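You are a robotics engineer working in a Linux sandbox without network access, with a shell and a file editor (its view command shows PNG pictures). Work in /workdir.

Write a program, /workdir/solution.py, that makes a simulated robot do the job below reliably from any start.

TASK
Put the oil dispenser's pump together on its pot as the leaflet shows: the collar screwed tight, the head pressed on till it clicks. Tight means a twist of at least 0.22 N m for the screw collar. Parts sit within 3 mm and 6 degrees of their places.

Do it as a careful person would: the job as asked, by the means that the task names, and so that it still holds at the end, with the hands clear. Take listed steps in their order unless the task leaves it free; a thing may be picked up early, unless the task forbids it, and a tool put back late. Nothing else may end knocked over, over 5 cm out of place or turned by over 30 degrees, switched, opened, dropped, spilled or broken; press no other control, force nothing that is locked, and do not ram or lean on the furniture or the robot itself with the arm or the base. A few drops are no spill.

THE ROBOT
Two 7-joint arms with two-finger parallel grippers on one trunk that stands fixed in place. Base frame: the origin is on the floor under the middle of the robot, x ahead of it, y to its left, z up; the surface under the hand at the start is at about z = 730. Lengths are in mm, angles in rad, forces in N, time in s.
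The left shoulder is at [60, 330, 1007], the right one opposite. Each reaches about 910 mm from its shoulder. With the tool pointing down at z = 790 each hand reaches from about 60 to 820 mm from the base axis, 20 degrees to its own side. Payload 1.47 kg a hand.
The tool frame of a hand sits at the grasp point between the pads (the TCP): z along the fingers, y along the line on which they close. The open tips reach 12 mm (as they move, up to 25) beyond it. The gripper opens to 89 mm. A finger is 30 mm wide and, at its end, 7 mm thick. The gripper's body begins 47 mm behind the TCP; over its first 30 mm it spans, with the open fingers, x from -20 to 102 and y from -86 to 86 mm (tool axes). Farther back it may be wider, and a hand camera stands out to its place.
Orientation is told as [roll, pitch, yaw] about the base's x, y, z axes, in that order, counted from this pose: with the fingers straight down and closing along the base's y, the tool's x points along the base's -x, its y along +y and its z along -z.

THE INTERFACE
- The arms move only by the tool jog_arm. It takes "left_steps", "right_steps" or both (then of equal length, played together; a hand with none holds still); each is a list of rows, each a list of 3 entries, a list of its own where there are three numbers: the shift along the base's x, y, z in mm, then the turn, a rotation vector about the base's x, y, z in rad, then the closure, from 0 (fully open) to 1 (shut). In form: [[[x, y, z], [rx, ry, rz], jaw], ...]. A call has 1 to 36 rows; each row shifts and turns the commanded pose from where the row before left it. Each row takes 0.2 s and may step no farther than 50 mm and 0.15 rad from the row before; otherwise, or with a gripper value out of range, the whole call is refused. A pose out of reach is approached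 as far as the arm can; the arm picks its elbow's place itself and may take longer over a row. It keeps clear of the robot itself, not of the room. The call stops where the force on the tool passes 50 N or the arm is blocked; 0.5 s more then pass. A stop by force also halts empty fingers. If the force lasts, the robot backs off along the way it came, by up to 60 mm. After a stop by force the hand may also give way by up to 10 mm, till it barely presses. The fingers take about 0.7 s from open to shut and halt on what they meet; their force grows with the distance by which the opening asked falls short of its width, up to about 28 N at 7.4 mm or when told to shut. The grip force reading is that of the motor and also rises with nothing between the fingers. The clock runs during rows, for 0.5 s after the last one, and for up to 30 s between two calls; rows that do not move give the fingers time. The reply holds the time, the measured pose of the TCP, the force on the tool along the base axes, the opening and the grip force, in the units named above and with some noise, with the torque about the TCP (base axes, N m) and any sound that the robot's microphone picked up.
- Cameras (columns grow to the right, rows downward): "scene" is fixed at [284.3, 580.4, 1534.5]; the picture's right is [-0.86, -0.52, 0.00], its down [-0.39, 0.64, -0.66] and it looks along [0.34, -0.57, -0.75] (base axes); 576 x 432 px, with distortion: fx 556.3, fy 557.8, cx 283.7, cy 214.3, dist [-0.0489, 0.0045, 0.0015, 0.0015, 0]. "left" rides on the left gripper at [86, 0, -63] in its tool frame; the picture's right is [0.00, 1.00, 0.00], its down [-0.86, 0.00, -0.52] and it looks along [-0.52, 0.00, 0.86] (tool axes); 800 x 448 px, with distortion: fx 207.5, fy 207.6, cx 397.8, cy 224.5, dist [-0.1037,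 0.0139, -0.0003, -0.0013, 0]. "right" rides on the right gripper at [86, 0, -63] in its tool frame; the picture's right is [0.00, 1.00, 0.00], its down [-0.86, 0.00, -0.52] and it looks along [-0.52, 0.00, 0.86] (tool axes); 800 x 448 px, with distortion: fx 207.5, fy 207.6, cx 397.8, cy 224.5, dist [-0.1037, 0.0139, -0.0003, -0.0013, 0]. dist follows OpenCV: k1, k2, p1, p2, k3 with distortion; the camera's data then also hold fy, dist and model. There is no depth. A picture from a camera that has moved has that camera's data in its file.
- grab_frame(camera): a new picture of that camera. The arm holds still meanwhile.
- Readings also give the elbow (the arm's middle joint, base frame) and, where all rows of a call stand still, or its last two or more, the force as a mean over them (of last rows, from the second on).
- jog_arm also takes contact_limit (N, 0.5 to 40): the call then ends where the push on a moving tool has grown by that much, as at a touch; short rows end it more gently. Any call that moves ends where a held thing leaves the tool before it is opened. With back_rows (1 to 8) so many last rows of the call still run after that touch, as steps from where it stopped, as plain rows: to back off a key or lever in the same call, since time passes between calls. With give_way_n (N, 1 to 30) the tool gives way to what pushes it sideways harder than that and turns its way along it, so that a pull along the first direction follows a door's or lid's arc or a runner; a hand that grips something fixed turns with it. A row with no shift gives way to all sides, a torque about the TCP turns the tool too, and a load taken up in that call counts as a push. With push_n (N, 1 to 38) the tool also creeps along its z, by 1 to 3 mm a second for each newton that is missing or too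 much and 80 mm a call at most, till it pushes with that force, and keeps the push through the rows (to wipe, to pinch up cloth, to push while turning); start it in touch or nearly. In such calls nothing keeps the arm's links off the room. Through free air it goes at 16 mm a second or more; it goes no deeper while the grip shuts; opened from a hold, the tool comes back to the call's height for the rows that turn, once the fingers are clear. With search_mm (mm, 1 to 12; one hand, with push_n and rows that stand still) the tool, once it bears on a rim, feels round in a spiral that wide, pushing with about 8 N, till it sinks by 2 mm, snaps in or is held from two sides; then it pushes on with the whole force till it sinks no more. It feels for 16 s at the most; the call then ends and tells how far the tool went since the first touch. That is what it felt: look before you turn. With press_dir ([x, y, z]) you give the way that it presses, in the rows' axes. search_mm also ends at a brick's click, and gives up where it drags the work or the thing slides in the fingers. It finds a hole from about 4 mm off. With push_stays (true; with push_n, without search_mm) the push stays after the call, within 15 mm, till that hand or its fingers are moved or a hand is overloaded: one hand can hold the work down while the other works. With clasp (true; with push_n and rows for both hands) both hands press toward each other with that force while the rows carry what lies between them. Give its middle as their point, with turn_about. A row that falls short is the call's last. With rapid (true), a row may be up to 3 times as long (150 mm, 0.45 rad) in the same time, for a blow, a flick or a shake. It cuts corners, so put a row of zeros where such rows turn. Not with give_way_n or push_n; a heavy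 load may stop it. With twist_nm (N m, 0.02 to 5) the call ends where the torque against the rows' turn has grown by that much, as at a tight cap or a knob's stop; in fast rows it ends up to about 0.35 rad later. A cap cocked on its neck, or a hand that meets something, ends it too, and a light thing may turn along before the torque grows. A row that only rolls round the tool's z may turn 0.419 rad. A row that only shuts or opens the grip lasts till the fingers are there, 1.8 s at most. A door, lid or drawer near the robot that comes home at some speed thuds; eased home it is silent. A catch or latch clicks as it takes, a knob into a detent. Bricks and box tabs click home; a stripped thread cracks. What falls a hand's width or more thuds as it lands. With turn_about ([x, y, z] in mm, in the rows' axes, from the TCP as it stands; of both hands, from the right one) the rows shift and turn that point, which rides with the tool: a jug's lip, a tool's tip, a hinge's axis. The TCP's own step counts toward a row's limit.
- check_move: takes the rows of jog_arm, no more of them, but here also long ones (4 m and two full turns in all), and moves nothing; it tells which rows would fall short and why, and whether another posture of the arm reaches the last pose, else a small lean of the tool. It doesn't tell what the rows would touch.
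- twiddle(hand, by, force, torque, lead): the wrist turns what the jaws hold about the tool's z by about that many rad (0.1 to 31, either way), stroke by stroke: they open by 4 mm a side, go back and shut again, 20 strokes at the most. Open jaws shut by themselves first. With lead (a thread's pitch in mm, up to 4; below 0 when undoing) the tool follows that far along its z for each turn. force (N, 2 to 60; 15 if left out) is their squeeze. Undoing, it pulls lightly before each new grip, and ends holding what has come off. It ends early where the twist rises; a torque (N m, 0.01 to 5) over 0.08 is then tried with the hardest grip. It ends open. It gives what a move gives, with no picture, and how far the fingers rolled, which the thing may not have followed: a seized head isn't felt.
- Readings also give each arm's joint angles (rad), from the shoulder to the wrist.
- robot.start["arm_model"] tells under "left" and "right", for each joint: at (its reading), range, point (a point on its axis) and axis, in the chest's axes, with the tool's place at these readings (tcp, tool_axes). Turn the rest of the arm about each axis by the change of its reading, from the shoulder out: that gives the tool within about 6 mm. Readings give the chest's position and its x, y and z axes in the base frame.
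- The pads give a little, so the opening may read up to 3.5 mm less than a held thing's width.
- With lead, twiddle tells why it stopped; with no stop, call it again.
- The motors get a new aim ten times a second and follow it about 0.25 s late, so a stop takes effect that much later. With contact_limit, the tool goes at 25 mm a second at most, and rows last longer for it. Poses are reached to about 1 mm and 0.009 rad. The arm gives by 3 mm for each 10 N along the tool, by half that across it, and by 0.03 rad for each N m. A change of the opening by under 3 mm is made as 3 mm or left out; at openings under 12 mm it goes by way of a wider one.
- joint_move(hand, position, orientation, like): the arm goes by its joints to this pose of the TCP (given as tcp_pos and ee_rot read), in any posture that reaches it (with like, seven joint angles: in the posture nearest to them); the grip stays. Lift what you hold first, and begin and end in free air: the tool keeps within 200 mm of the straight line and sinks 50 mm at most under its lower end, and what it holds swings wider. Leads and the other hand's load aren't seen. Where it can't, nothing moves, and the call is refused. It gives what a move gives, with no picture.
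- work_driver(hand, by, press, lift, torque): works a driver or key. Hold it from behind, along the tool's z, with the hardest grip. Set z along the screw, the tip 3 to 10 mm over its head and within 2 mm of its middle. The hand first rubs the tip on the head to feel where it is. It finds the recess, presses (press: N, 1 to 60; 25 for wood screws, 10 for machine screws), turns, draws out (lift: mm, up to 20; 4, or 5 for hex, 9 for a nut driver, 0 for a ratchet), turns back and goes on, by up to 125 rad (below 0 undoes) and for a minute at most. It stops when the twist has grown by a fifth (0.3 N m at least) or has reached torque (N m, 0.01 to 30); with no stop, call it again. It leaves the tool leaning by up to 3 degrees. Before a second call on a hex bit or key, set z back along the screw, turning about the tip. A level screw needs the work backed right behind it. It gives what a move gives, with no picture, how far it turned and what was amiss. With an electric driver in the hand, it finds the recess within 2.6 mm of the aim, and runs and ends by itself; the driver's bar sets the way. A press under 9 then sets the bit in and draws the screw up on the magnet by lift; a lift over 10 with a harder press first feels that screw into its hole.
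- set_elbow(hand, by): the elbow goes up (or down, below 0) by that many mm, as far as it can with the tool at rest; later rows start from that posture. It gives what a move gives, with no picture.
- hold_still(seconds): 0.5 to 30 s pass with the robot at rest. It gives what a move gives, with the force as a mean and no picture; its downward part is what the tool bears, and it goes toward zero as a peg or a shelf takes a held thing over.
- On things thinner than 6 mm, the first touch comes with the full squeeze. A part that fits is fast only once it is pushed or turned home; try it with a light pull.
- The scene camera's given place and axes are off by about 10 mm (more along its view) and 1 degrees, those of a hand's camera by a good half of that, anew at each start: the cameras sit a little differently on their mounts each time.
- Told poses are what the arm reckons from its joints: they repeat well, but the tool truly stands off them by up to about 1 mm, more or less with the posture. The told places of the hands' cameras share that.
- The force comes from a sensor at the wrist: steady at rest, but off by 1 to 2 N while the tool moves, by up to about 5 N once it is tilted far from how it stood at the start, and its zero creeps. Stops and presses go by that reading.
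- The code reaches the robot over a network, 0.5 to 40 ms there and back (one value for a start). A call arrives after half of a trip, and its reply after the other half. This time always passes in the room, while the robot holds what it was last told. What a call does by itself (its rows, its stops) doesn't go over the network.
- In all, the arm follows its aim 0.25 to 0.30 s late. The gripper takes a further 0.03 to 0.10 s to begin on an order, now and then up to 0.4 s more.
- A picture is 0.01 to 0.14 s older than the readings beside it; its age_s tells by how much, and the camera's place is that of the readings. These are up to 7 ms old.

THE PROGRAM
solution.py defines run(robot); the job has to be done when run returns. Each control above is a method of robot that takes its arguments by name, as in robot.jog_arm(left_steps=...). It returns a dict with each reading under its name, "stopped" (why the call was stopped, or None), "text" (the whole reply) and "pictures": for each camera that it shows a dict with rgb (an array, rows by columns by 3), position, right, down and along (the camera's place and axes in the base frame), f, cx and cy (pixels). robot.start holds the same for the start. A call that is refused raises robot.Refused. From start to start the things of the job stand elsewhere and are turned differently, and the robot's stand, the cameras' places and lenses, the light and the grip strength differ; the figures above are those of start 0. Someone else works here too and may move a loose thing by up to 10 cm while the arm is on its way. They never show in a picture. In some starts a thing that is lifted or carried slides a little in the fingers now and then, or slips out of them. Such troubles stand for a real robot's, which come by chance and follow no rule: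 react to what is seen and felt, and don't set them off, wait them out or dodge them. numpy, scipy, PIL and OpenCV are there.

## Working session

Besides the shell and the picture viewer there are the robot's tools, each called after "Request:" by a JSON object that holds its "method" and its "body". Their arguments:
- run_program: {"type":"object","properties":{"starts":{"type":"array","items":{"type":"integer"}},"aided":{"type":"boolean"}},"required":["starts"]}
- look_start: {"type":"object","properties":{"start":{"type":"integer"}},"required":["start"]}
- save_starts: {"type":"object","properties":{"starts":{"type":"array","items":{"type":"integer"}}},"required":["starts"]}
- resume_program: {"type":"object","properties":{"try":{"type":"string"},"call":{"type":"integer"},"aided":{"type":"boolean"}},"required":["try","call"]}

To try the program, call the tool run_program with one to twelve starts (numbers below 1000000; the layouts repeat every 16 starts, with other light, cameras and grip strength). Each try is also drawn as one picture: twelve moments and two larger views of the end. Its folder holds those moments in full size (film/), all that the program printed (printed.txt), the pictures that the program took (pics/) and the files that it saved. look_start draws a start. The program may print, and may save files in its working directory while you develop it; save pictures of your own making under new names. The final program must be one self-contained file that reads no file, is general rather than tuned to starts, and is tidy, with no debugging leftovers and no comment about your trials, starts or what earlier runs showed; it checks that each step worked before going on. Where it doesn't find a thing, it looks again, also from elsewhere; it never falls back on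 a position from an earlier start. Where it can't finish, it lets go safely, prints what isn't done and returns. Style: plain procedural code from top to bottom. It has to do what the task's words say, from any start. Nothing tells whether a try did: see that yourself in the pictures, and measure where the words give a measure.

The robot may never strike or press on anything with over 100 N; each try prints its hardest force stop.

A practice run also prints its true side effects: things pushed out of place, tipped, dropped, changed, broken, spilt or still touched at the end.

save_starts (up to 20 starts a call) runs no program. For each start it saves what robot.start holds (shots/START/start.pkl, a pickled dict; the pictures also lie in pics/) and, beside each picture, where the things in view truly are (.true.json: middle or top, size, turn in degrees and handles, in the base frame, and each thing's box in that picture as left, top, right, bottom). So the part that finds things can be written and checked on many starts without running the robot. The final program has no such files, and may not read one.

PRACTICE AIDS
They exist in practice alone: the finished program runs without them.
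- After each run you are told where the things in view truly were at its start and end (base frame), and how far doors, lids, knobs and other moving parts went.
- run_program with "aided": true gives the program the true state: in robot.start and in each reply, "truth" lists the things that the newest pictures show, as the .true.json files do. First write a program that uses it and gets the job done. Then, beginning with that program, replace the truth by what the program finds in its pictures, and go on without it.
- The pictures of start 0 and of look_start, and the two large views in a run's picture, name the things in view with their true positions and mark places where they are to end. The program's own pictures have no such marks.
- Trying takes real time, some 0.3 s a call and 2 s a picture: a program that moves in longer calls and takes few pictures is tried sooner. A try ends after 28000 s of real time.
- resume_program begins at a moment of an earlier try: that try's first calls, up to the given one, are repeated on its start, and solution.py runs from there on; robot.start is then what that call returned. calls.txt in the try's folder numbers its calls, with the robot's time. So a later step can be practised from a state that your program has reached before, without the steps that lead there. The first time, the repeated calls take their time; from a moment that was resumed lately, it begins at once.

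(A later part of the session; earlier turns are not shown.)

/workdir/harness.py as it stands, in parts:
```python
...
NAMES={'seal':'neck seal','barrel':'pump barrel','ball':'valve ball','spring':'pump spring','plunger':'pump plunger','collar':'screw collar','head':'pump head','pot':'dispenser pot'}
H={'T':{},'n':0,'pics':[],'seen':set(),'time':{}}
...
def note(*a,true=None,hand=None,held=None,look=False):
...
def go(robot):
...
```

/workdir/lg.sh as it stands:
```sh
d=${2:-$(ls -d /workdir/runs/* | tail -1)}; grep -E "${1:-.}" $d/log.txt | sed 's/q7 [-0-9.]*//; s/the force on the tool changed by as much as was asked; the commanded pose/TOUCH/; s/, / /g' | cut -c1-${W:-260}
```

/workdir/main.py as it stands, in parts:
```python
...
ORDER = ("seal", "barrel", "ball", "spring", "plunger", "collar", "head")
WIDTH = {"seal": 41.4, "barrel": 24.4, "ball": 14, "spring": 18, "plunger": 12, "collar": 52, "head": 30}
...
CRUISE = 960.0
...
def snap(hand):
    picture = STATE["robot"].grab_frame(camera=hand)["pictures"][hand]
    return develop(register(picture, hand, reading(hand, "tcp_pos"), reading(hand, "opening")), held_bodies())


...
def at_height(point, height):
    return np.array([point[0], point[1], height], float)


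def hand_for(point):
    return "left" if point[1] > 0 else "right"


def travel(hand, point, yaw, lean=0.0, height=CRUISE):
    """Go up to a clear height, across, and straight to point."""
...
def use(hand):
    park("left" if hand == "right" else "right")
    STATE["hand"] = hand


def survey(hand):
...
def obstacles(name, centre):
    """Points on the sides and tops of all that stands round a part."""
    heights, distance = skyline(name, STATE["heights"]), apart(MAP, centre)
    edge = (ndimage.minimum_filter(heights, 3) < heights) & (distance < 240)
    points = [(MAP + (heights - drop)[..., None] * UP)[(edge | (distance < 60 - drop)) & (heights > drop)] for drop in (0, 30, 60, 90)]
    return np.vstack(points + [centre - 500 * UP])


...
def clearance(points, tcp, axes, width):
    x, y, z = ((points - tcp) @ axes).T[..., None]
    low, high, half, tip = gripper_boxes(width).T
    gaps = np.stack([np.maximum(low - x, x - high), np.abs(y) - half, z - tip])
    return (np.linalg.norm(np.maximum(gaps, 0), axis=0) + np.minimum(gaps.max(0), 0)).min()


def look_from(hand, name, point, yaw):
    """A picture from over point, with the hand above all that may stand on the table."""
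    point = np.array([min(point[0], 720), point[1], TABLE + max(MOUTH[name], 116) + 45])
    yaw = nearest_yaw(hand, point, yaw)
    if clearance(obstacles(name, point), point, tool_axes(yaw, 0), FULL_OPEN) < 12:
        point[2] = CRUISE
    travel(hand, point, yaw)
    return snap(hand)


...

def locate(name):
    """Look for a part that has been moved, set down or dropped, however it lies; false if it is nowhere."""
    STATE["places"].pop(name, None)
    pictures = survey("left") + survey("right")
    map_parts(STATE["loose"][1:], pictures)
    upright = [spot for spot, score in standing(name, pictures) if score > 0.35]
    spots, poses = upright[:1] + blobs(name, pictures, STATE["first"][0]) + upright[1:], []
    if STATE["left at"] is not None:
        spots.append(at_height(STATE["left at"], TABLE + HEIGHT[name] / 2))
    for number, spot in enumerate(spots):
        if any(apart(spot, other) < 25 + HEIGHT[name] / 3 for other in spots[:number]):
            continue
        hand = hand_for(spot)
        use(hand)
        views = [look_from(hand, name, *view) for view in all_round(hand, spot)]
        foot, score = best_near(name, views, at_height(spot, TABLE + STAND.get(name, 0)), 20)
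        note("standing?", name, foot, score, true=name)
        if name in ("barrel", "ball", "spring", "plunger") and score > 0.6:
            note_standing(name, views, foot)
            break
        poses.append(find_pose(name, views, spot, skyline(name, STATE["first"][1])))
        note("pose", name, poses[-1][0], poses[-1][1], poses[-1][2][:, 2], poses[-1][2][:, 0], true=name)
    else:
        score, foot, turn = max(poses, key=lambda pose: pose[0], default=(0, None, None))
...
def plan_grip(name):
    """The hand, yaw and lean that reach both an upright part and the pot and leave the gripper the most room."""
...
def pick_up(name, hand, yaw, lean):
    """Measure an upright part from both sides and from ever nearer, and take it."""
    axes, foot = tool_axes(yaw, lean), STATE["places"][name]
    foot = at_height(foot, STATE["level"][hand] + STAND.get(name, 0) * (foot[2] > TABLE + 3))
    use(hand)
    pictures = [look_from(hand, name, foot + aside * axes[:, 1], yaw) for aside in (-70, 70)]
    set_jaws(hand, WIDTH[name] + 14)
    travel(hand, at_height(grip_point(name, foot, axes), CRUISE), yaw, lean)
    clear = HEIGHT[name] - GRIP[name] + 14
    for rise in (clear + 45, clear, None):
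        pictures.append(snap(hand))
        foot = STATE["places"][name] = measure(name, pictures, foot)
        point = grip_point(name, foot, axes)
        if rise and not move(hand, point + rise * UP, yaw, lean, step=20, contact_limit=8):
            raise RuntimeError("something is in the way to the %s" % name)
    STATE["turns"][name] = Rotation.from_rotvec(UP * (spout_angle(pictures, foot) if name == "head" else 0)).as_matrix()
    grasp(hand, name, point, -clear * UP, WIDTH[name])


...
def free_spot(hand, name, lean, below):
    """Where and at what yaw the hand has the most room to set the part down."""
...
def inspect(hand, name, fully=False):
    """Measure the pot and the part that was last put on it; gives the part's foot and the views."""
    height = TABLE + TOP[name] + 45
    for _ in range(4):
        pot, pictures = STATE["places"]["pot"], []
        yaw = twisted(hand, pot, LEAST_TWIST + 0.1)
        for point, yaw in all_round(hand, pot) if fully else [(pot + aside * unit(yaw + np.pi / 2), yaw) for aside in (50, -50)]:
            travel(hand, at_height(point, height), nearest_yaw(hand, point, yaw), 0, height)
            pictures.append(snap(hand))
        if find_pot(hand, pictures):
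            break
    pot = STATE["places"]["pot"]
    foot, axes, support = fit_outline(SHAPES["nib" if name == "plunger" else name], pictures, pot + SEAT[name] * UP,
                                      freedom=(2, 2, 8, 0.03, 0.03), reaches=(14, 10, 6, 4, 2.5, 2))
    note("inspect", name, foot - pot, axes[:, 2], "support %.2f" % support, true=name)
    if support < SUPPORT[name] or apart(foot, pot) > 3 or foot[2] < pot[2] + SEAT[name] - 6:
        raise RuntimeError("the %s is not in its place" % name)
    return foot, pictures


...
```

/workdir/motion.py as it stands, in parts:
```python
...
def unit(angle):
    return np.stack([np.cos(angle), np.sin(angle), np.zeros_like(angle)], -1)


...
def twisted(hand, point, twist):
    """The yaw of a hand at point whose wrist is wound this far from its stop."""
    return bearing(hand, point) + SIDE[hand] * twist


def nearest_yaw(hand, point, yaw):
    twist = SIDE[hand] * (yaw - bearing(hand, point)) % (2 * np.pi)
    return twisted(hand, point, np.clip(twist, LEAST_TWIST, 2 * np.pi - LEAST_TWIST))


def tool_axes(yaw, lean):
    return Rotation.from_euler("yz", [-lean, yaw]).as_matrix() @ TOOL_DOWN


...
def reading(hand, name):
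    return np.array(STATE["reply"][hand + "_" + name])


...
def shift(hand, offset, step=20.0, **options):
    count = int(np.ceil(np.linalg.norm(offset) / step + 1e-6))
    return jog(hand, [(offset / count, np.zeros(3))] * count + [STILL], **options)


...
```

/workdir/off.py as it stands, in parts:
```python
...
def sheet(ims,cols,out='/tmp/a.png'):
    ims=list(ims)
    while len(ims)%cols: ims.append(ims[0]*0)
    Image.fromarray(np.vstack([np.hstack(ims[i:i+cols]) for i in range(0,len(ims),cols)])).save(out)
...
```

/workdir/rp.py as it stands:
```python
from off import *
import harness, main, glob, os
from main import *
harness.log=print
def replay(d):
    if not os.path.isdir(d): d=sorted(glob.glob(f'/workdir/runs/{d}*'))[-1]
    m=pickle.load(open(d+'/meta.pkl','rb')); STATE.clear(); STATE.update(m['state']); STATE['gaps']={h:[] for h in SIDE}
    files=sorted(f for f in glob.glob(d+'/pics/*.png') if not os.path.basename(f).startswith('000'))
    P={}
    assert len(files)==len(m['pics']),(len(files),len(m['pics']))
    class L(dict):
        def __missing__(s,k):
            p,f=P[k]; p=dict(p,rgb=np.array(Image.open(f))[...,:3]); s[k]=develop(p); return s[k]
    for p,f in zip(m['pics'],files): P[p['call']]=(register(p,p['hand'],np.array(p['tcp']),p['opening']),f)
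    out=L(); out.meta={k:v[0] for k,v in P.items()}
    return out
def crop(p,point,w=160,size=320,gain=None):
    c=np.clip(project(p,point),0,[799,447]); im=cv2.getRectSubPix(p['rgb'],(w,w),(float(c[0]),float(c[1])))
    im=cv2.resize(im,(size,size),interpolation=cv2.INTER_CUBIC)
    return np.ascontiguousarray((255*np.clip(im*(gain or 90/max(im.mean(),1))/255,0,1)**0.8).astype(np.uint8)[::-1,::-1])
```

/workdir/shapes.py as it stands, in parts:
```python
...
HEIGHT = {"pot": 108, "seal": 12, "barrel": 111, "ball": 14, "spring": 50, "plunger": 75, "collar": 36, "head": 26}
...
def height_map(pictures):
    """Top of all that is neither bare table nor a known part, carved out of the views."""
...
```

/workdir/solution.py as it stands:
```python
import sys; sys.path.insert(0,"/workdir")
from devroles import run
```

```bash
cd /workdir && W=170 ./lg.sh "gripped|slide|track|put |inspect|label|spout|END|SETBACK|peck" runs/025_start48
```

```text
#98 gripped seal [ 0.26 -0.   30.94] 0.00 | l F[-0.3  0.2  0.2] T[-0.04 -0.05  0.01] op41.6 | TRUE [415. 128. 730.] yaw -118 tilt 0 inhand err [-0.2  -0.06 -0.04]
#108 track [0. 0. 0.] 0.00 0.60 0.60
#108 slide [0. 0. 0.] 0.00 | l F[-0.2  0.1 -0.1] T[-0.02 -0.02  0.01] op41.6 | TRUE [560.  91. 860.] yaw -108 tilt 0 inhand err [-0.38  0.09  0.26]
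#110 peck depth 106.9 (0.00 0.00 0) | l F[-0.2 -0.1  0.6] T[ 0.   -0.05  0.  ] op41.6
#110 put seal depth 106.9 | l F[-0.2 -0.1  0.6] T[ 0.   -0.05  0.  ] op41.6
#117 inspect seal [  1.    -0.24 107.19] [0.01 0.01 1.  ] support 0.79 | TRUE [560.  92. 837.] yaw -108 tilt 0
#129 inspect seal [  0.62  -0.35 101.07] [0.01 0.03 1.  ] support 0.85 | TRUE [560.  92. 830.] yaw -108 tilt 2
#151 gripped barrel [  9.92   0.   127.85] 0.09 | l F[-0.1 -0.6  1.6] T[ 0.   -0.07  0.01] op23.9 | TRUE [700.  89. 730.] yaw 73 tilt 0 inhand err [0.19 0.37 0.17]
#159 track [0. 0. 0.] 0.00 0.44 0.44
#159 slide [0. 0. 0.] 0.00 | l F[-0.4 -0.1  0. ] T[ 0.01 -0.06  0.01] op23.9 | TRUE [561.  91. 864.] yaw 74 tilt 0 inhand err [-0.59  0.65 -0.17]
#162 peck depth 84.1 (0.00 0.00 0) | l F[-0.4 -0.3 -0.1] T[ 0.04 -0.06  0.01] op23.9
#164 put barrel depth 18.2 | l F[-0.6  0.1  1.1] T[-0.01 -0.07  0.01] op23.9
#171 inspect barrel [ 0.72 -0.74 17.83] [-0.    0.01  1.  ] support 0.44 | TRUE [561.  91. 747.] yaw 74 tilt 2
#197 gripped ball [ 8.53  0.   31.5 ] 0.26 | r F[-0.1  0.5  0.4] T[-0.03  0.01 -0.01] op13.7 | TRUE [710.  -6. 730.] yaw 124 tilt 1 inhand err [ 1.73 -0.22 -0.59]
#211 slide [0. 0. 0.] 0.00 | r F[-0.1  0.2  0.1] T[-0.03  0.   -0.02] op13.7 | TRUE [559.  91. 880.] yaw 83 tilt 2 inhand err [ 1.26 -0.41 -0.27]
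#213 peck depth 126.0 (0.00 0.00 0) | r F[ 0.1  0.3 -0.1] T[-0.05  0.02 -0.03] op13.7
#213 put ball depth 126.0 | r F[ 0.1  0.3 -0.1] T[-0.05  0.02 -0.03] op13.7
#237 gripped spring [ 0.49  0.   64.85] -0.00 | l F[-0.3 -0.3  0.6] T[ 0.03 -0.07  0.  ] op18.0 | TRUE [392.  13. 730.] yaw 52 tilt 1 inhand err [ 0.59  0.68 -0.05]
#246 track [ 2.  0. -3.] 0.00 0.32 0.22
#246 slide [ 2.  0. -3.] 0.00 | l F[-0.7 -0.2  0. ] T[ 0.02 -0.1   0.01] op18.0 | TRUE [559.  93. 881.] yaw 78 tilt 1 inhand err [-0.93  0.57  1.65]
#248 peck depth 115.1 (0.00 0.00 0) | l F[-1.  -0.2  0.4] T[ 0.02 -0.16  0.  ] op18.0
#249 put spring depth 94.4 | l F[-0.6 -0.2  0.1] T[ 0.03 -0.08  0.01] op18.0
#275 gripped plunger [-0.48 -0.   77.41] -0.01 | l F[-0.6 -0.6  0.5] T[ 0.09 -0.1   0.  ] op12.1 | TRUE [588. 270. 736.] yaw -105 tilt 1 inhand err [ 0.73  0.46 -0.11]
#283 track [0. 0. 2.] 0.00 0.46 0.34
#283 slide [0. 0. 2.] 0.00 | l F[-0.5  0.1  0. ] T[-0.03 -0.08  0.01] op12.1 | TRUE [560.  91. 878.] yaw -114 tilt 1 inhand err [ 0.04  0.38 -0.41]
#287 peck depth 115.2 (0.00 0.00 0) | l F[-0.3  0.   0.2] T[-0.01 -0.04  0.01] op12.1
#289 put plunger depth 96.3 | l F[-0.3 -0.4  0.7] T[ 0.05 -0.07  0.  ] op12.1
#296 inspect plunger [-0.05  0.89 96.32] [0.01 0.01 1.  ] support 0.46 | TRUE [561.  93. 826.] yaw -114 tilt 2
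#320 gripped collar [-0.63  0.   31.38] -0.00 | l F[ 0.  -0.2  0.4] T[0.03 0.   0.  ] op52.0 | TRUE [598. -47. 730.] yaw -77 tilt 0 inhand err [-0.61  0.45  0.12]
#329 track [-1.  0.  1.] 0.00 0.46 0.46
#329 slide [0. 0. 0.] 0.00 | l F[-0.1  0.3 -0.6] T[-0.04 -0.02  0.02] op51.7 | TRUE [560.  91. 923.] yaw -138 tilt 0 inhand err [0.39 0.49 0.02]
#337 peck depth 116.9 (0.00 0.00 0) | l F[-0.1  0.2  0. ] T[-0.03 -0.02  0.01] op51.7
#340 peck depth 104.9 (0.00 0.00 0) | l F[-0.4  0.   0.1] T[ 0.02  0.02 -0.01] op51.1
#341 put collar depth 104.9 | l F[-2.7  1.3  5.3] T[ 0.02  0.08 -0.02] op51.1
#348 inspect collar [  0.43  -0.17 105.09] [-0. -0.  1.] support 0.74 | TRUE [560.  92. 835.] yaw -140 tilt 0
#366 inspect collar [ 0.36 -0.33 96.37] [-0.01  0.01  1.  ] support 0.72 | TRUE [560.  92. 826.] yaw -144 tilt 0
#396 inspect collar [ 0.1  -0.19 96.16] [-0. -0.  1.] support 0.77 | TRUE [560.  92. 826.] yaw -150 tilt 0
#396 label -96.00 | TRUE [560.  92. 730.] yaw -96 tilt 0
#422 gripped head [ 0.13 -0.   30.77] -0.00 | l F[-0.5 -0.1  0.4] T[-0.01 -0.06  0.  ] op29.5 | TRUE [444.21 -99.47 730.  ] yaw 19 tilt 0 inhand err [-0.27 -0.64  0.03]
#432 track [-2.    0.    0.96] -4.87 0.34 0.31
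#432 slide [0. 0. 0.] 0.00 | l F[-0.1 -0.3  0.1] T[ 0.03 -0.02  0.01] op29.5 | TRUE [560.9   92.65 923.  ] yaw -95 tilt 0 inhand err [-0.22  1.4  -0.18]
#436 peck depth 167.8 (0.00 0.00 0) | l F[-0.3  0.1  0.3] T[-0.02 -0.03  0.01] op29.5
#443 put head depth 159.6 | l F[-4.4  1.9 17.4] T[0.15 0.12 0.01] op29.5
#459 inspect head [  0.18  -0.11 159.87] [-0.01  0.    1.  ] support 0.60 | TRUE [559.85  92.18 890.  ] yaw -96 tilt 0
#459 label -96.00 | TRUE [560.  92. 730.] yaw -96 tilt 0
#459 spout -95.53 | TRUE [559.85  92.18 890.  ] yaw -96 tilt 0
END calls 465 pics 115 real 1401 sim 769.3 {'jog_arm': 945 'set_elbow': 23 'grab_frame': 97 'twiddle': 302} cpu 34
```

```bash
cd /workdir && W=200 ./lg.sh "." runs/025_start49 | grep -v -E "find |mapped|measure|blob |  jog_arm.*TOUCH" | sed 's/| TRUE(old).*//' | cut -c1-150 | tail -n +91; grep -E "^#(68[0-9]) " runs/025_start49/log.txt | cut -c1-200
```

```text
#1188 pose collar 0.42 [ 451.85 -309.85  757.03] [ 0.73 -0.68 -0.04] [-0.35 -0.32 -0.88] 
#1216 standing? collar [ 757. -324.  730.] 0.06 
#1216 pose collar 0.28 [ 797.68 -347.61  882.02] [-0.04 -1.    0.08] [0.68 0.03 0.74] 
#1245 standing? collar [ 498. -229.  730.] 0.38 
#1245 pose collar 0.11 [ 500.69 -235.8   730.58] [ 0.01 -0.    1.  ] [ 0.7  -0.71 -0.01] 
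#1273 standing? collar [ 395.65 -102.29  730.  ] 0.00 
#1273 pose collar 0.02 [449.26 -94.49 754.83] [-0.97 -0.22  0.01] [-0.21  0.91  0.36] 
#1273 rescue collar (21.50 right -3.89 0.35 52 466.97 -323.88 769.17 18.49 20 4.55 0.05 16.00)
#1290 gripped collar [-15.28   0.    17.8 ] -1.26 | r F[ 0.8 -0.7  0. ] T[ 0.11  0.13 -0.01] op51.6 
#1294 track [0.72 0.   7.87] 6.01 0.11 0.08
#1294 slide [0. 0. 0.] 0.00 | r F[ 0.7 -0.5 -0.3] T[0.08 0.13 0.  ] op51.6 
#1294 spot (135.04 -3.83 394.71 -52.28 752.14) 116
#1301 set down [0.39 0.08 7.36] -1.25 -1.25 | r F[ 0.3 -0.7  0. ] T[-0.01  0.05  0.01] op51.6 
#1306 stood | r F[ 0.2 -0.6 -0.3] T[-0.04  0.01 -0.01] op82.3 
#1372 standing? collar [418. -61. 730.] 0.65 
#1372 pose collar 0.47 [401.98 -51.14 757.15] [ 0.84 -0.53 -0.08] [-0.41 -0.55 -0.73] 
#1402 standing? collar [ 764. -536.  730.] 0.21 
#1402 pose collar 0.24 [ 798.3  -514.24  828.55] [ 0.01 -1.    0.  ] [-0.93 -0.01 -0.36] 
#1430 standing? collar [912. 136. 730.] -0.02 
#1430 pose collar 0.37 [968.24 206.95 790.74] [-1.    0.01 -0.06] [-0.02  0.87  0.5 ] 
#1463 standing? collar [ 497. -230.  730.] 0.39 
#1463 pose collar 0.12 [ 496.58 -217.21  755.03] [ 0.14 -0.99 -0.02] [-0.91 -0.13  0.38] 
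#1463 rescue collar (-7.19 right -0.56 0.00 52 408.72 -55.37 776.33 40.53 21 0 1.59 18.00)
#1482 gripped collar [ 8.2   0.   19.36] 1.64 | r F[ 0.7 -0.4  0. ] T[ 0.04  0.14 -0.02] op52.8 
#1486 track [0. 0. 0.] 0.00 0.46 0.46
#1486 slide [0. 0. 0.] 0.00 | r F[ 0.8 -0.5 -0.4] T[ 0.07  0.16 -0.02] op52.8 
#1486 spot (140.46 -1.29 405.86 -334.57 776.67) 120
#1492 set down [ 0.84  0.17 -0.87] 0.07 0.07 | r F[ 0.8 -0.7 -0.2] T[ 0.09  0.15 -0.02] op52.3 
#1497 stood | r F[ 0.7 -0.6 -0.2] T[ 0.07  0.15 -0.02] op82.3 
#1559 standing? collar [ 396. -348.  730.] 0.67 
#1559 pose collar 0.48 [ 389.3  -332.2   757.19] [ 0.38 -0.92 -0.05] [-0.46 -0.14 -0.87] 
#1589 standing? collar [ 768. -560.  730.] 0.12 
#1589 pose collar 0.24 [ 798.64 -514.14  827.92] [ 0.01 -1.   -0.01] [-0.93 -0.01 -0.36] 
#1619 standing? collar [ 372. -256.  730.] 0.00 
#1619 pose collar 0.04 [ 397.89 -264.34  832.63] [-0.99 -0.13  0.  ] [-0.13  0.94 -0.31] 
#1648 standing? collar [ 497. -230.  730.] 0.40 
#1648 pose collar 0.12 [ 496.58 -217.21  755.03] [ 0.14 -0.99 -0.02] [-0.91 -0.13  0.38] 
#1648 rescue collar (19.74 right -4.32 0.35 52 397.18 -351.26 769.12 11.32 20 4.34 0.14 16.00)
#1663 gripped collar [-15.    0.   18.3] -1.27 | r F[ 0.8 -0.8  0. ] T[0.13 0.16 0.01] op53.5 
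#1667 track [0. 0. 0.] 0.00 0.37 0.37
#1667 slide [0. 0. 0.] 0.00 | r F[ 0.6 -0.5 -0.4] T[0.08 0.11 0.01] op53.5 
#1667 spot (135.04 -3.83 394.28 -51.93 752.14) 116
#1674 set down [0.72 0.03 4.56] -1.25 -1.25 | r F[ 0.4 -0.8 -0.4] T[-0.01  0.06  0.02] op53.5 
#1679 stood | r F[ 0.2 -0.7 -0.2] T[-0.03  0.05  0.01] op82.3 
#1746 standing? collar [399. -56. 730.] 0.78 
#1746 pose collar 0.48 [399.31 -55.71 732.82] [ 0.01 -0.01  1.  ] [0.52 0.85 0.  ] 
#1776 standing? collar [ 768. -540.  730.] 0.13 
#1776 pose collar 0.24 [ 798.43 -514.06  828.68] [ 0.02 -1.   -0.01] [-0.93 -0.01 -0.36] 
#1805 standing? collar [912. 136. 730.] -0.03 
#1805 pose collar 0.37 [967.86 207.99 791.76] [-1.    0.01 -0.05] [-0.    0.93  0.36] 
#1839 standing? collar [ 499. -230.  730.] 0.40 
#1839 pose collar 0.12 [ 501.23 -236.07  730.36] [ 0.01 -0.01  1.  ] [-0.67 -0.74  0.  ] 
#1839 plan collar (14.92 right 0.26 0.00 30.19 500.01)
#1864 gripped collar [ 0.28 -0.   30.85] 0.00 | r F[ 0.4 -0.8 -0.3] T[ 0.11  0.1  -0.01] op51.1 
#1865 RECOVERED collar | r F[ 0.5 -0.7 -0.9] T[ 0.09  0.11 -0.02] op51.1 
#1868 track [0. 0. 0.] 0.00 0.45 0.45
#1868 slide [0. 0. 0.] 0.00 | r F[ 0.4 -0.8 -0.7] T[ 0.09  0.1  -0.02] op51.1 
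#1868 spot (140.46 -1.29 404.08 -328.27 762.09) 120
#1874 set down [ 0.22 -0.53  3.51] 0.00 0.00 | r F[ 0.7 -0.9 -0.7] T[ 0.12  0.14 -0.01] op50.9 
#1879 stood | r F[ 0.4 -0.8 -0.4] T[ 0.1   0.11 -0.02] op82.3 
END calls 1883 pics 468 real 3718 sim 2627.8 {'jog_arm': 2798 'set_elbow': 238 'grab_frame': 403} cpu 285
#683 gripped spring [-30.04  -0.    43.74] -1.11 | l F[-0.2 -0.2 -0.2] T[ 0.01 -0.01  0.02] op18.0 | TRUE [735. -29. 726.] yaw -173 tilt 90 inhand err [27.38 -1.09  1.46]
#685   jog_arm t=943 ['heard: thud, thud', 'stopped in row 5 (left hand): the held thing left the tool; the commanded pose is now the measured one']
#686   MOVED pump spring [735.0, -29.0, 739.0] -> [702.0, 138.0, 739.0] tilt 90
#685 SETBACK the left arm was stopped (stopped in row 5 (left hand): the held thing left the tool; the commanded pose is now the measured one) | l F[-0.1  0.   0. ] T[-0.02  0.    0.01] op0.0 | TRUE [
```

View /workdir/runs/025_start49/film.png

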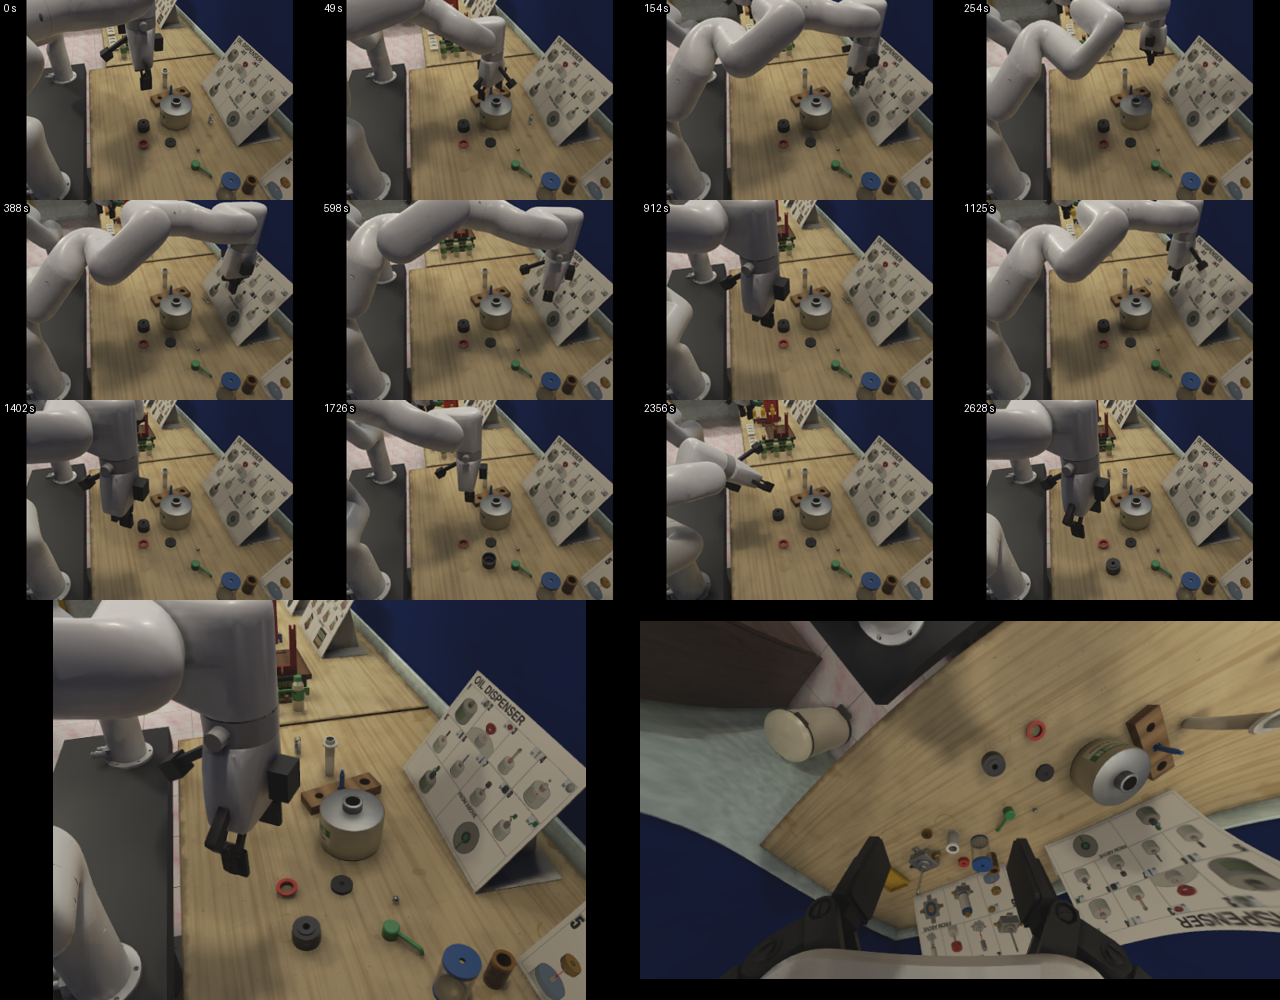

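```bash
cd /workdir && cat > /tmp/v2.py <<'E'
from rp import *
P=replay('025_start49')
ims=[]
for c in (1290,1294,1301,1306,1663,1674,1679,995,1000):
    im=P[c]['rgb'][40:400,160:640]; ims.append(np.ascontiguousarray((255*np.clip(im*90./im.mean()/255,0,1)**0.8).astype(np.uint8)[::-1,::-1]))
sheet(ims,3)
E
python /tmp/v2.py; grep -E "^(129[5-9]|130[0-5]|99[0-9]) " runs/025_start49/joints.txt | cut -c1-160
```

```text
990 l [ 450.  275. 1001.] [ 0.    0.   -1.87] [ 0.12 -0.28  0.02  2.23  0.01  1.19  1.41] [  30.  332. 1303.]
991 l [450. 275. 999.] [ 0.    1.21 -1.87] [ 0.16  0.02  0.56  2.26 -1.03  1.64  2.37] [ 104.  295. 1299.]
992 l [450. 275. 999.] [ 0.    1.21 -1.87] [ 0.16  0.01  0.56  2.26 -1.03  1.64  2.37] [ 104.  295. 1299.]
993 l [449. 275. 786.] [ 0.    1.21 -1.87] [ 0.21  0.61  0.49  2.22 -1.25  1.58  2.87] [ 256.  263. 1221.]
994 l [449. 275. 786.] [ 0.    1.21 -1.87] [ 0.34  0.57  0.35  2.23 -1.2   1.51  2.85] [ 242.  246. 1227.]
995 l [450. 275. 764.] [ 0.    1.21 -1.87] [ 0.36  0.64  0.33  2.2  -1.22  1.5   2.89] [ 255.  239. 1213.]
997 l [450. 275. 764.] [ 0.    1.21 -1.87] [ 0.36  0.64  0.33  2.2  -1.22  1.5   2.89] [ 255.  239. 1213.]
998 l [450. 276. 765.] [ 0.    1.21 -1.87] [ 0.35  0.64  0.33  2.2  -1.22  1.5   2.89] [ 255.  240. 1213.]
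999 l [450. 276. 765.] [ 0.    1.21 -1.87] [ 0.35  0.64  0.33  2.2  -1.22  1.5   2.89] [ 255.  240. 1213.]
1295 r [ 394.  -52. 1000.] [-0.01  0.    2.45] [-0.25 -0.22  0.87  2.1   0.18  1.19  1.24] [  39. -283. 1300.]
1296 r [ 394.  -52. 1000.] [-0.01  0.    2.45] [-0.25 -0.22  0.87  2.1   0.18  1.19  1.24] [  39. -283. 1300.]
1297 r [ 396.  -52. 1000.] [-0.01  1.25  2.44] [-0.59 -0.82  1.58  2.23 -0.48  1.08  1.91] [ -90. -167. 1206.]
1298 r [ 396.  -52. 1000.] [-0.01  1.25  2.44] [-0.81 -0.28  1.96  2.18 -0.94  1.42  2.25] [  27. -224. 1283.]
1299 r [395. -52. 774.] [0.   1.25 2.45] [-1.18 -0.88  2.34  2.15 -0.68  0.97  2.48] [   0.  -85. 1165.]
1300 r [395. -51. 774.] [0.   1.25 2.45] [-1.61 -0.69  2.78  2.11 -1.    1.22  2.69] [  86. -106. 1201.]
1301 r [395. -52. 760.] [0.   1.25 2.45] [-1.4  -0.81  2.56  2.12 -0.85  1.07  2.62] [  46.  -87. 1178.]
1303 r [395. -52. 761.] [0.   1.25 2.45] [-1.39 -0.81  2.56  2.12 -0.85  1.07  2.62] [  46.  -87. 1178.]
1304 r [395. -52. 761.] [0.   1.25 2.45] [-1.39 -0.81  2.56  2.12 -0.85  1.07  2.62] [  46.  -87. 1178.]
1305 r [395. -52. 761.] [0.   1.25 2.45] [-1.39 -0.81  2.56  2.12 -0.85  1.07  2.62] [  46.  -87. 1178.]Traceback (most recent call last):
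  File "/tmp/v2.py", line 5, in <module>
    im=P[c]['rgb'][40:400,160:640]; ims.append(np.ascontiguousarray((255*np.clip(im*90./im.mean()/255,0,1)**0.8).astype(np.uint8)[::-1,::-1]))
       ~^^^
  File "/workdir/rp.py", line 13, in __missing__
    p,f=P[k]; p=dict(p,rgb=np.array(Image.open(f))[...,:3]); s[k]=develop(p); return s[k]
        ~^^^
KeyError: 1301
```

View /tmp/a.png

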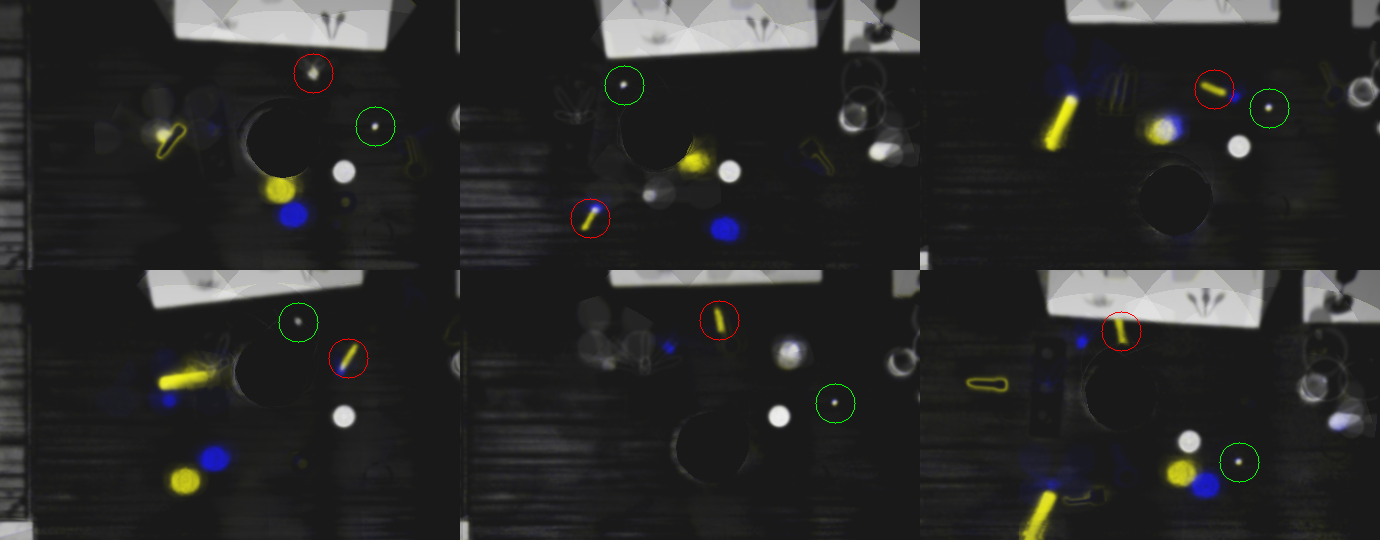

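```bash
cd /workdir && sed -i 's/(1290,1294,1301,1306,1663,1674,1679,995,1000)/(1290,1302,1307,1663,1675,1680,1482,996,1001)/' /tmp/v2.py && python /tmp/v2.py && echo ok
```

```text
ok
```

View /tmp/a.png

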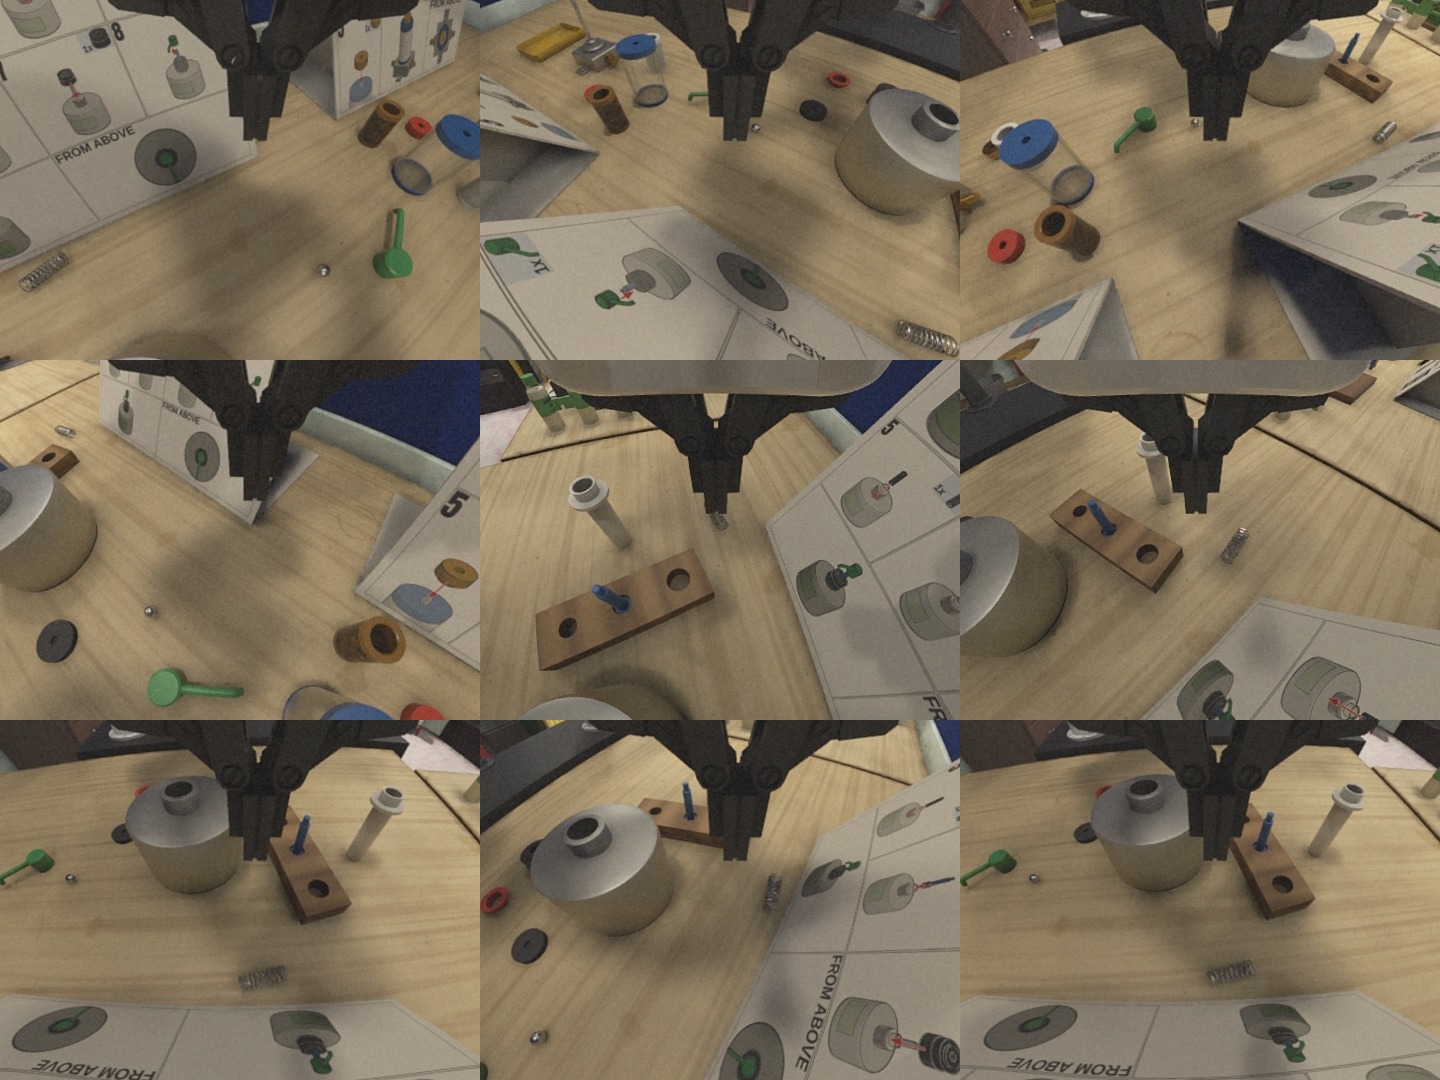

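```bash
cd /workdir && sed -i "s/if not os.path.basename(f).startswith('000'))/if not os.path.basename(f).startswith('000'))\n    files.sort(key=lambda f:int(os.path.basename(f).split('_')[0]))/" rp.py && python /tmp/v2.py && echo ok
```

```text
ok
```

View /tmp/a.png

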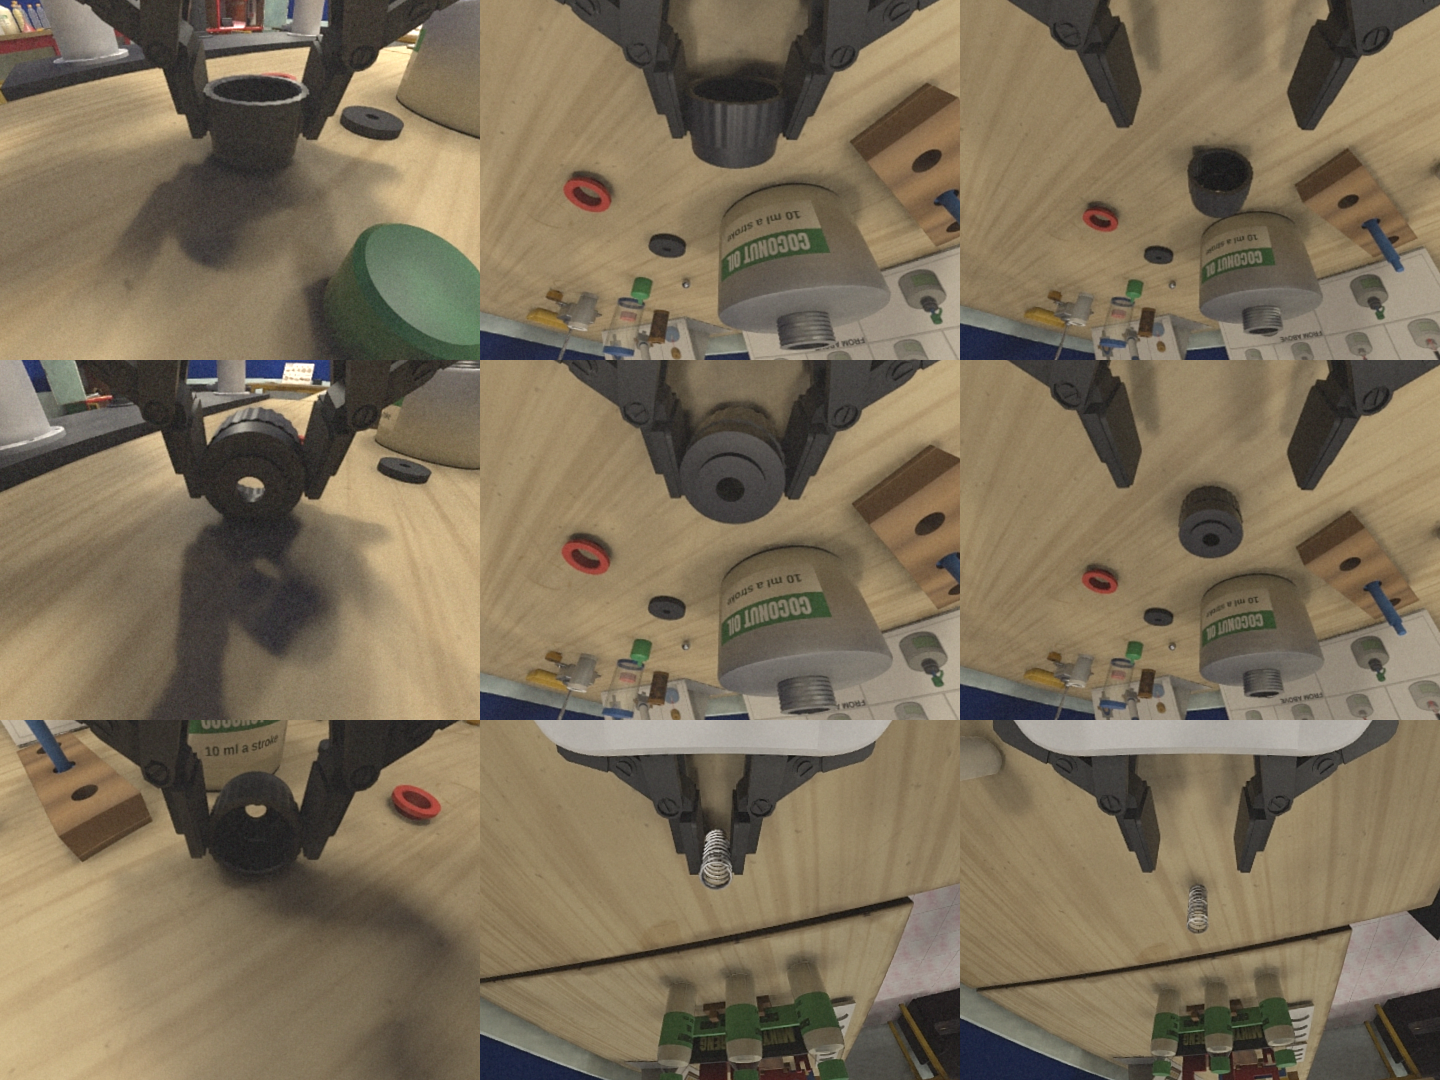

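```bash
cd /workdir && python - <<'E'
s=open('main.py').read()
a=s.index('def look_from('); b=s.index('def locate(')
s=s[:a]+'''def look_from(hand, name, point, yaw, height):
    """A picture from over point, from this height over the table or as much higher as the hand needs."""
    point = np.array([min(point[0], 720), point[1], TABLE + height])
    yaw, points = nearest_yaw(hand, point, yaw), obstacles(name, point)
    while point[2] < CRUISE and clearance(points, point, tool_axes(yaw, 0), reading(hand, "opening")) < 20:
        point[2] += 10
    travel(hand, point, yaw)
    return snap(hand)


def all_round(hand, spot, away):
    """Six places and yaws from which the camera faces spot, beginning near the wrist's present twist."""
    twists = np.linspace(0.6, 5.7, 6)[::1 if reading(hand, "joint angles")[6] < 0 else -1]
    return [(spot - away * unit(yaw), yaw) for yaw in twisted(hand, spot, twists)]


def orbit(name, spot):
    """Pictures of a spot from all round and from straight above."""
    hand = hand_for(spot)
    use(hand)
    views = all_round(hand, spot, 50)
    views.append((spot + CAMERA_PLACE[0] * unit(views[-1][1]), views[-1][1]))
    return [look_from(hand, name, *view, max(HEIGHT[name], 50) + 45) for view in views]


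'''+s[b:]
s=s.replace('''        hand = hand_for(spot)
        use(hand)
        views = [look_from(hand, name, *view) for view in all_round(hand, spot)]
''','''        views = orbit(name, spot)
''')
s=s.replace("foot + aside * axes[:, 1], yaw) for aside in (-70, 70)]","foot + aside * axes[:, 1], yaw, 160) for aside in (-70, 70)]")
s=s.replace("all_round(hand, pot) if fully","all_round(hand, pot, 80) if fully")
open('main.py','w').write(s)
E
cat > devdrop.py <<'E'
import sys; sys.path.insert(0,"/workdir")
import harness, main
from main import *
def fit(_):
    rng=np.random.default_rng(int(abs(STATE['places']['pot'][0])*1000))
    for name in ("seal","collar","head","plunger","barrel","spring","ball"):
        STATE['loose']=[name]+[n for n in ORDER if n!=name]
        try:
            plan=plan_grip(name); hand=plan[0]; pick_up(name,*plan)
            if name in ("seal","collar","head"):
                yaw,p=free_spot(hand,name,-1.2,100); p[2]=rng.uniform(830,880); travel(hand,at_height(p,960),yaw); travel(hand,p,yaw,-1.3)
                STATE['closure'][hand]=float(1-(WIDTH[name]+12)/FULL_OPEN); jog(hand,[STILL]*8)
            else:
                shift(hand,rng.uniform(30,120)*UP,step=30); way=(STATE['places']['pot']-reading(hand,'tcp_pos'))*(1,1,0); way/=np.linalg.norm(way)
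                STATE['closure'][hand]=float(1-(WIDTH[name]+12)/FULL_OPEN); jog(hand,[(15*way+8*UP,np.zeros(3))]*4)
            STATE['held']=None; shift(hand,40*UP); snap(hand); note('dropped',name,true=name)
        except RuntimeError as e: note('no pick',name,e); STATE['held']=None
        del STATE['places'][name]
        STATE['heights']=height_map(survey('left')+survey('right')) if name in ('collar','head') else STATE['heights']
    note('SURVEY'); pictures=survey('left')+survey('right'); STATE['heights']=height_map(pictures)
    for name in ORDER:
        c=np.array(harness.H['T'][harness.NAMES[name]]['centre'],float); note('ORBIT',name,c,true=name)
        if c[2]>700: orbit(name,c+rng.normal(0,7,3))
        note('ORBITED',name,true=name)
    STATE['loose']=['x']
main.fit_part=fit
def run(robot): harness.go(robot)
E
printf 'import sys; sys.path.insert(0,"/workdir")\nfrom devdrop import run\n' > solution.py; python -c "import devdrop"
```

```text
(no output)
```

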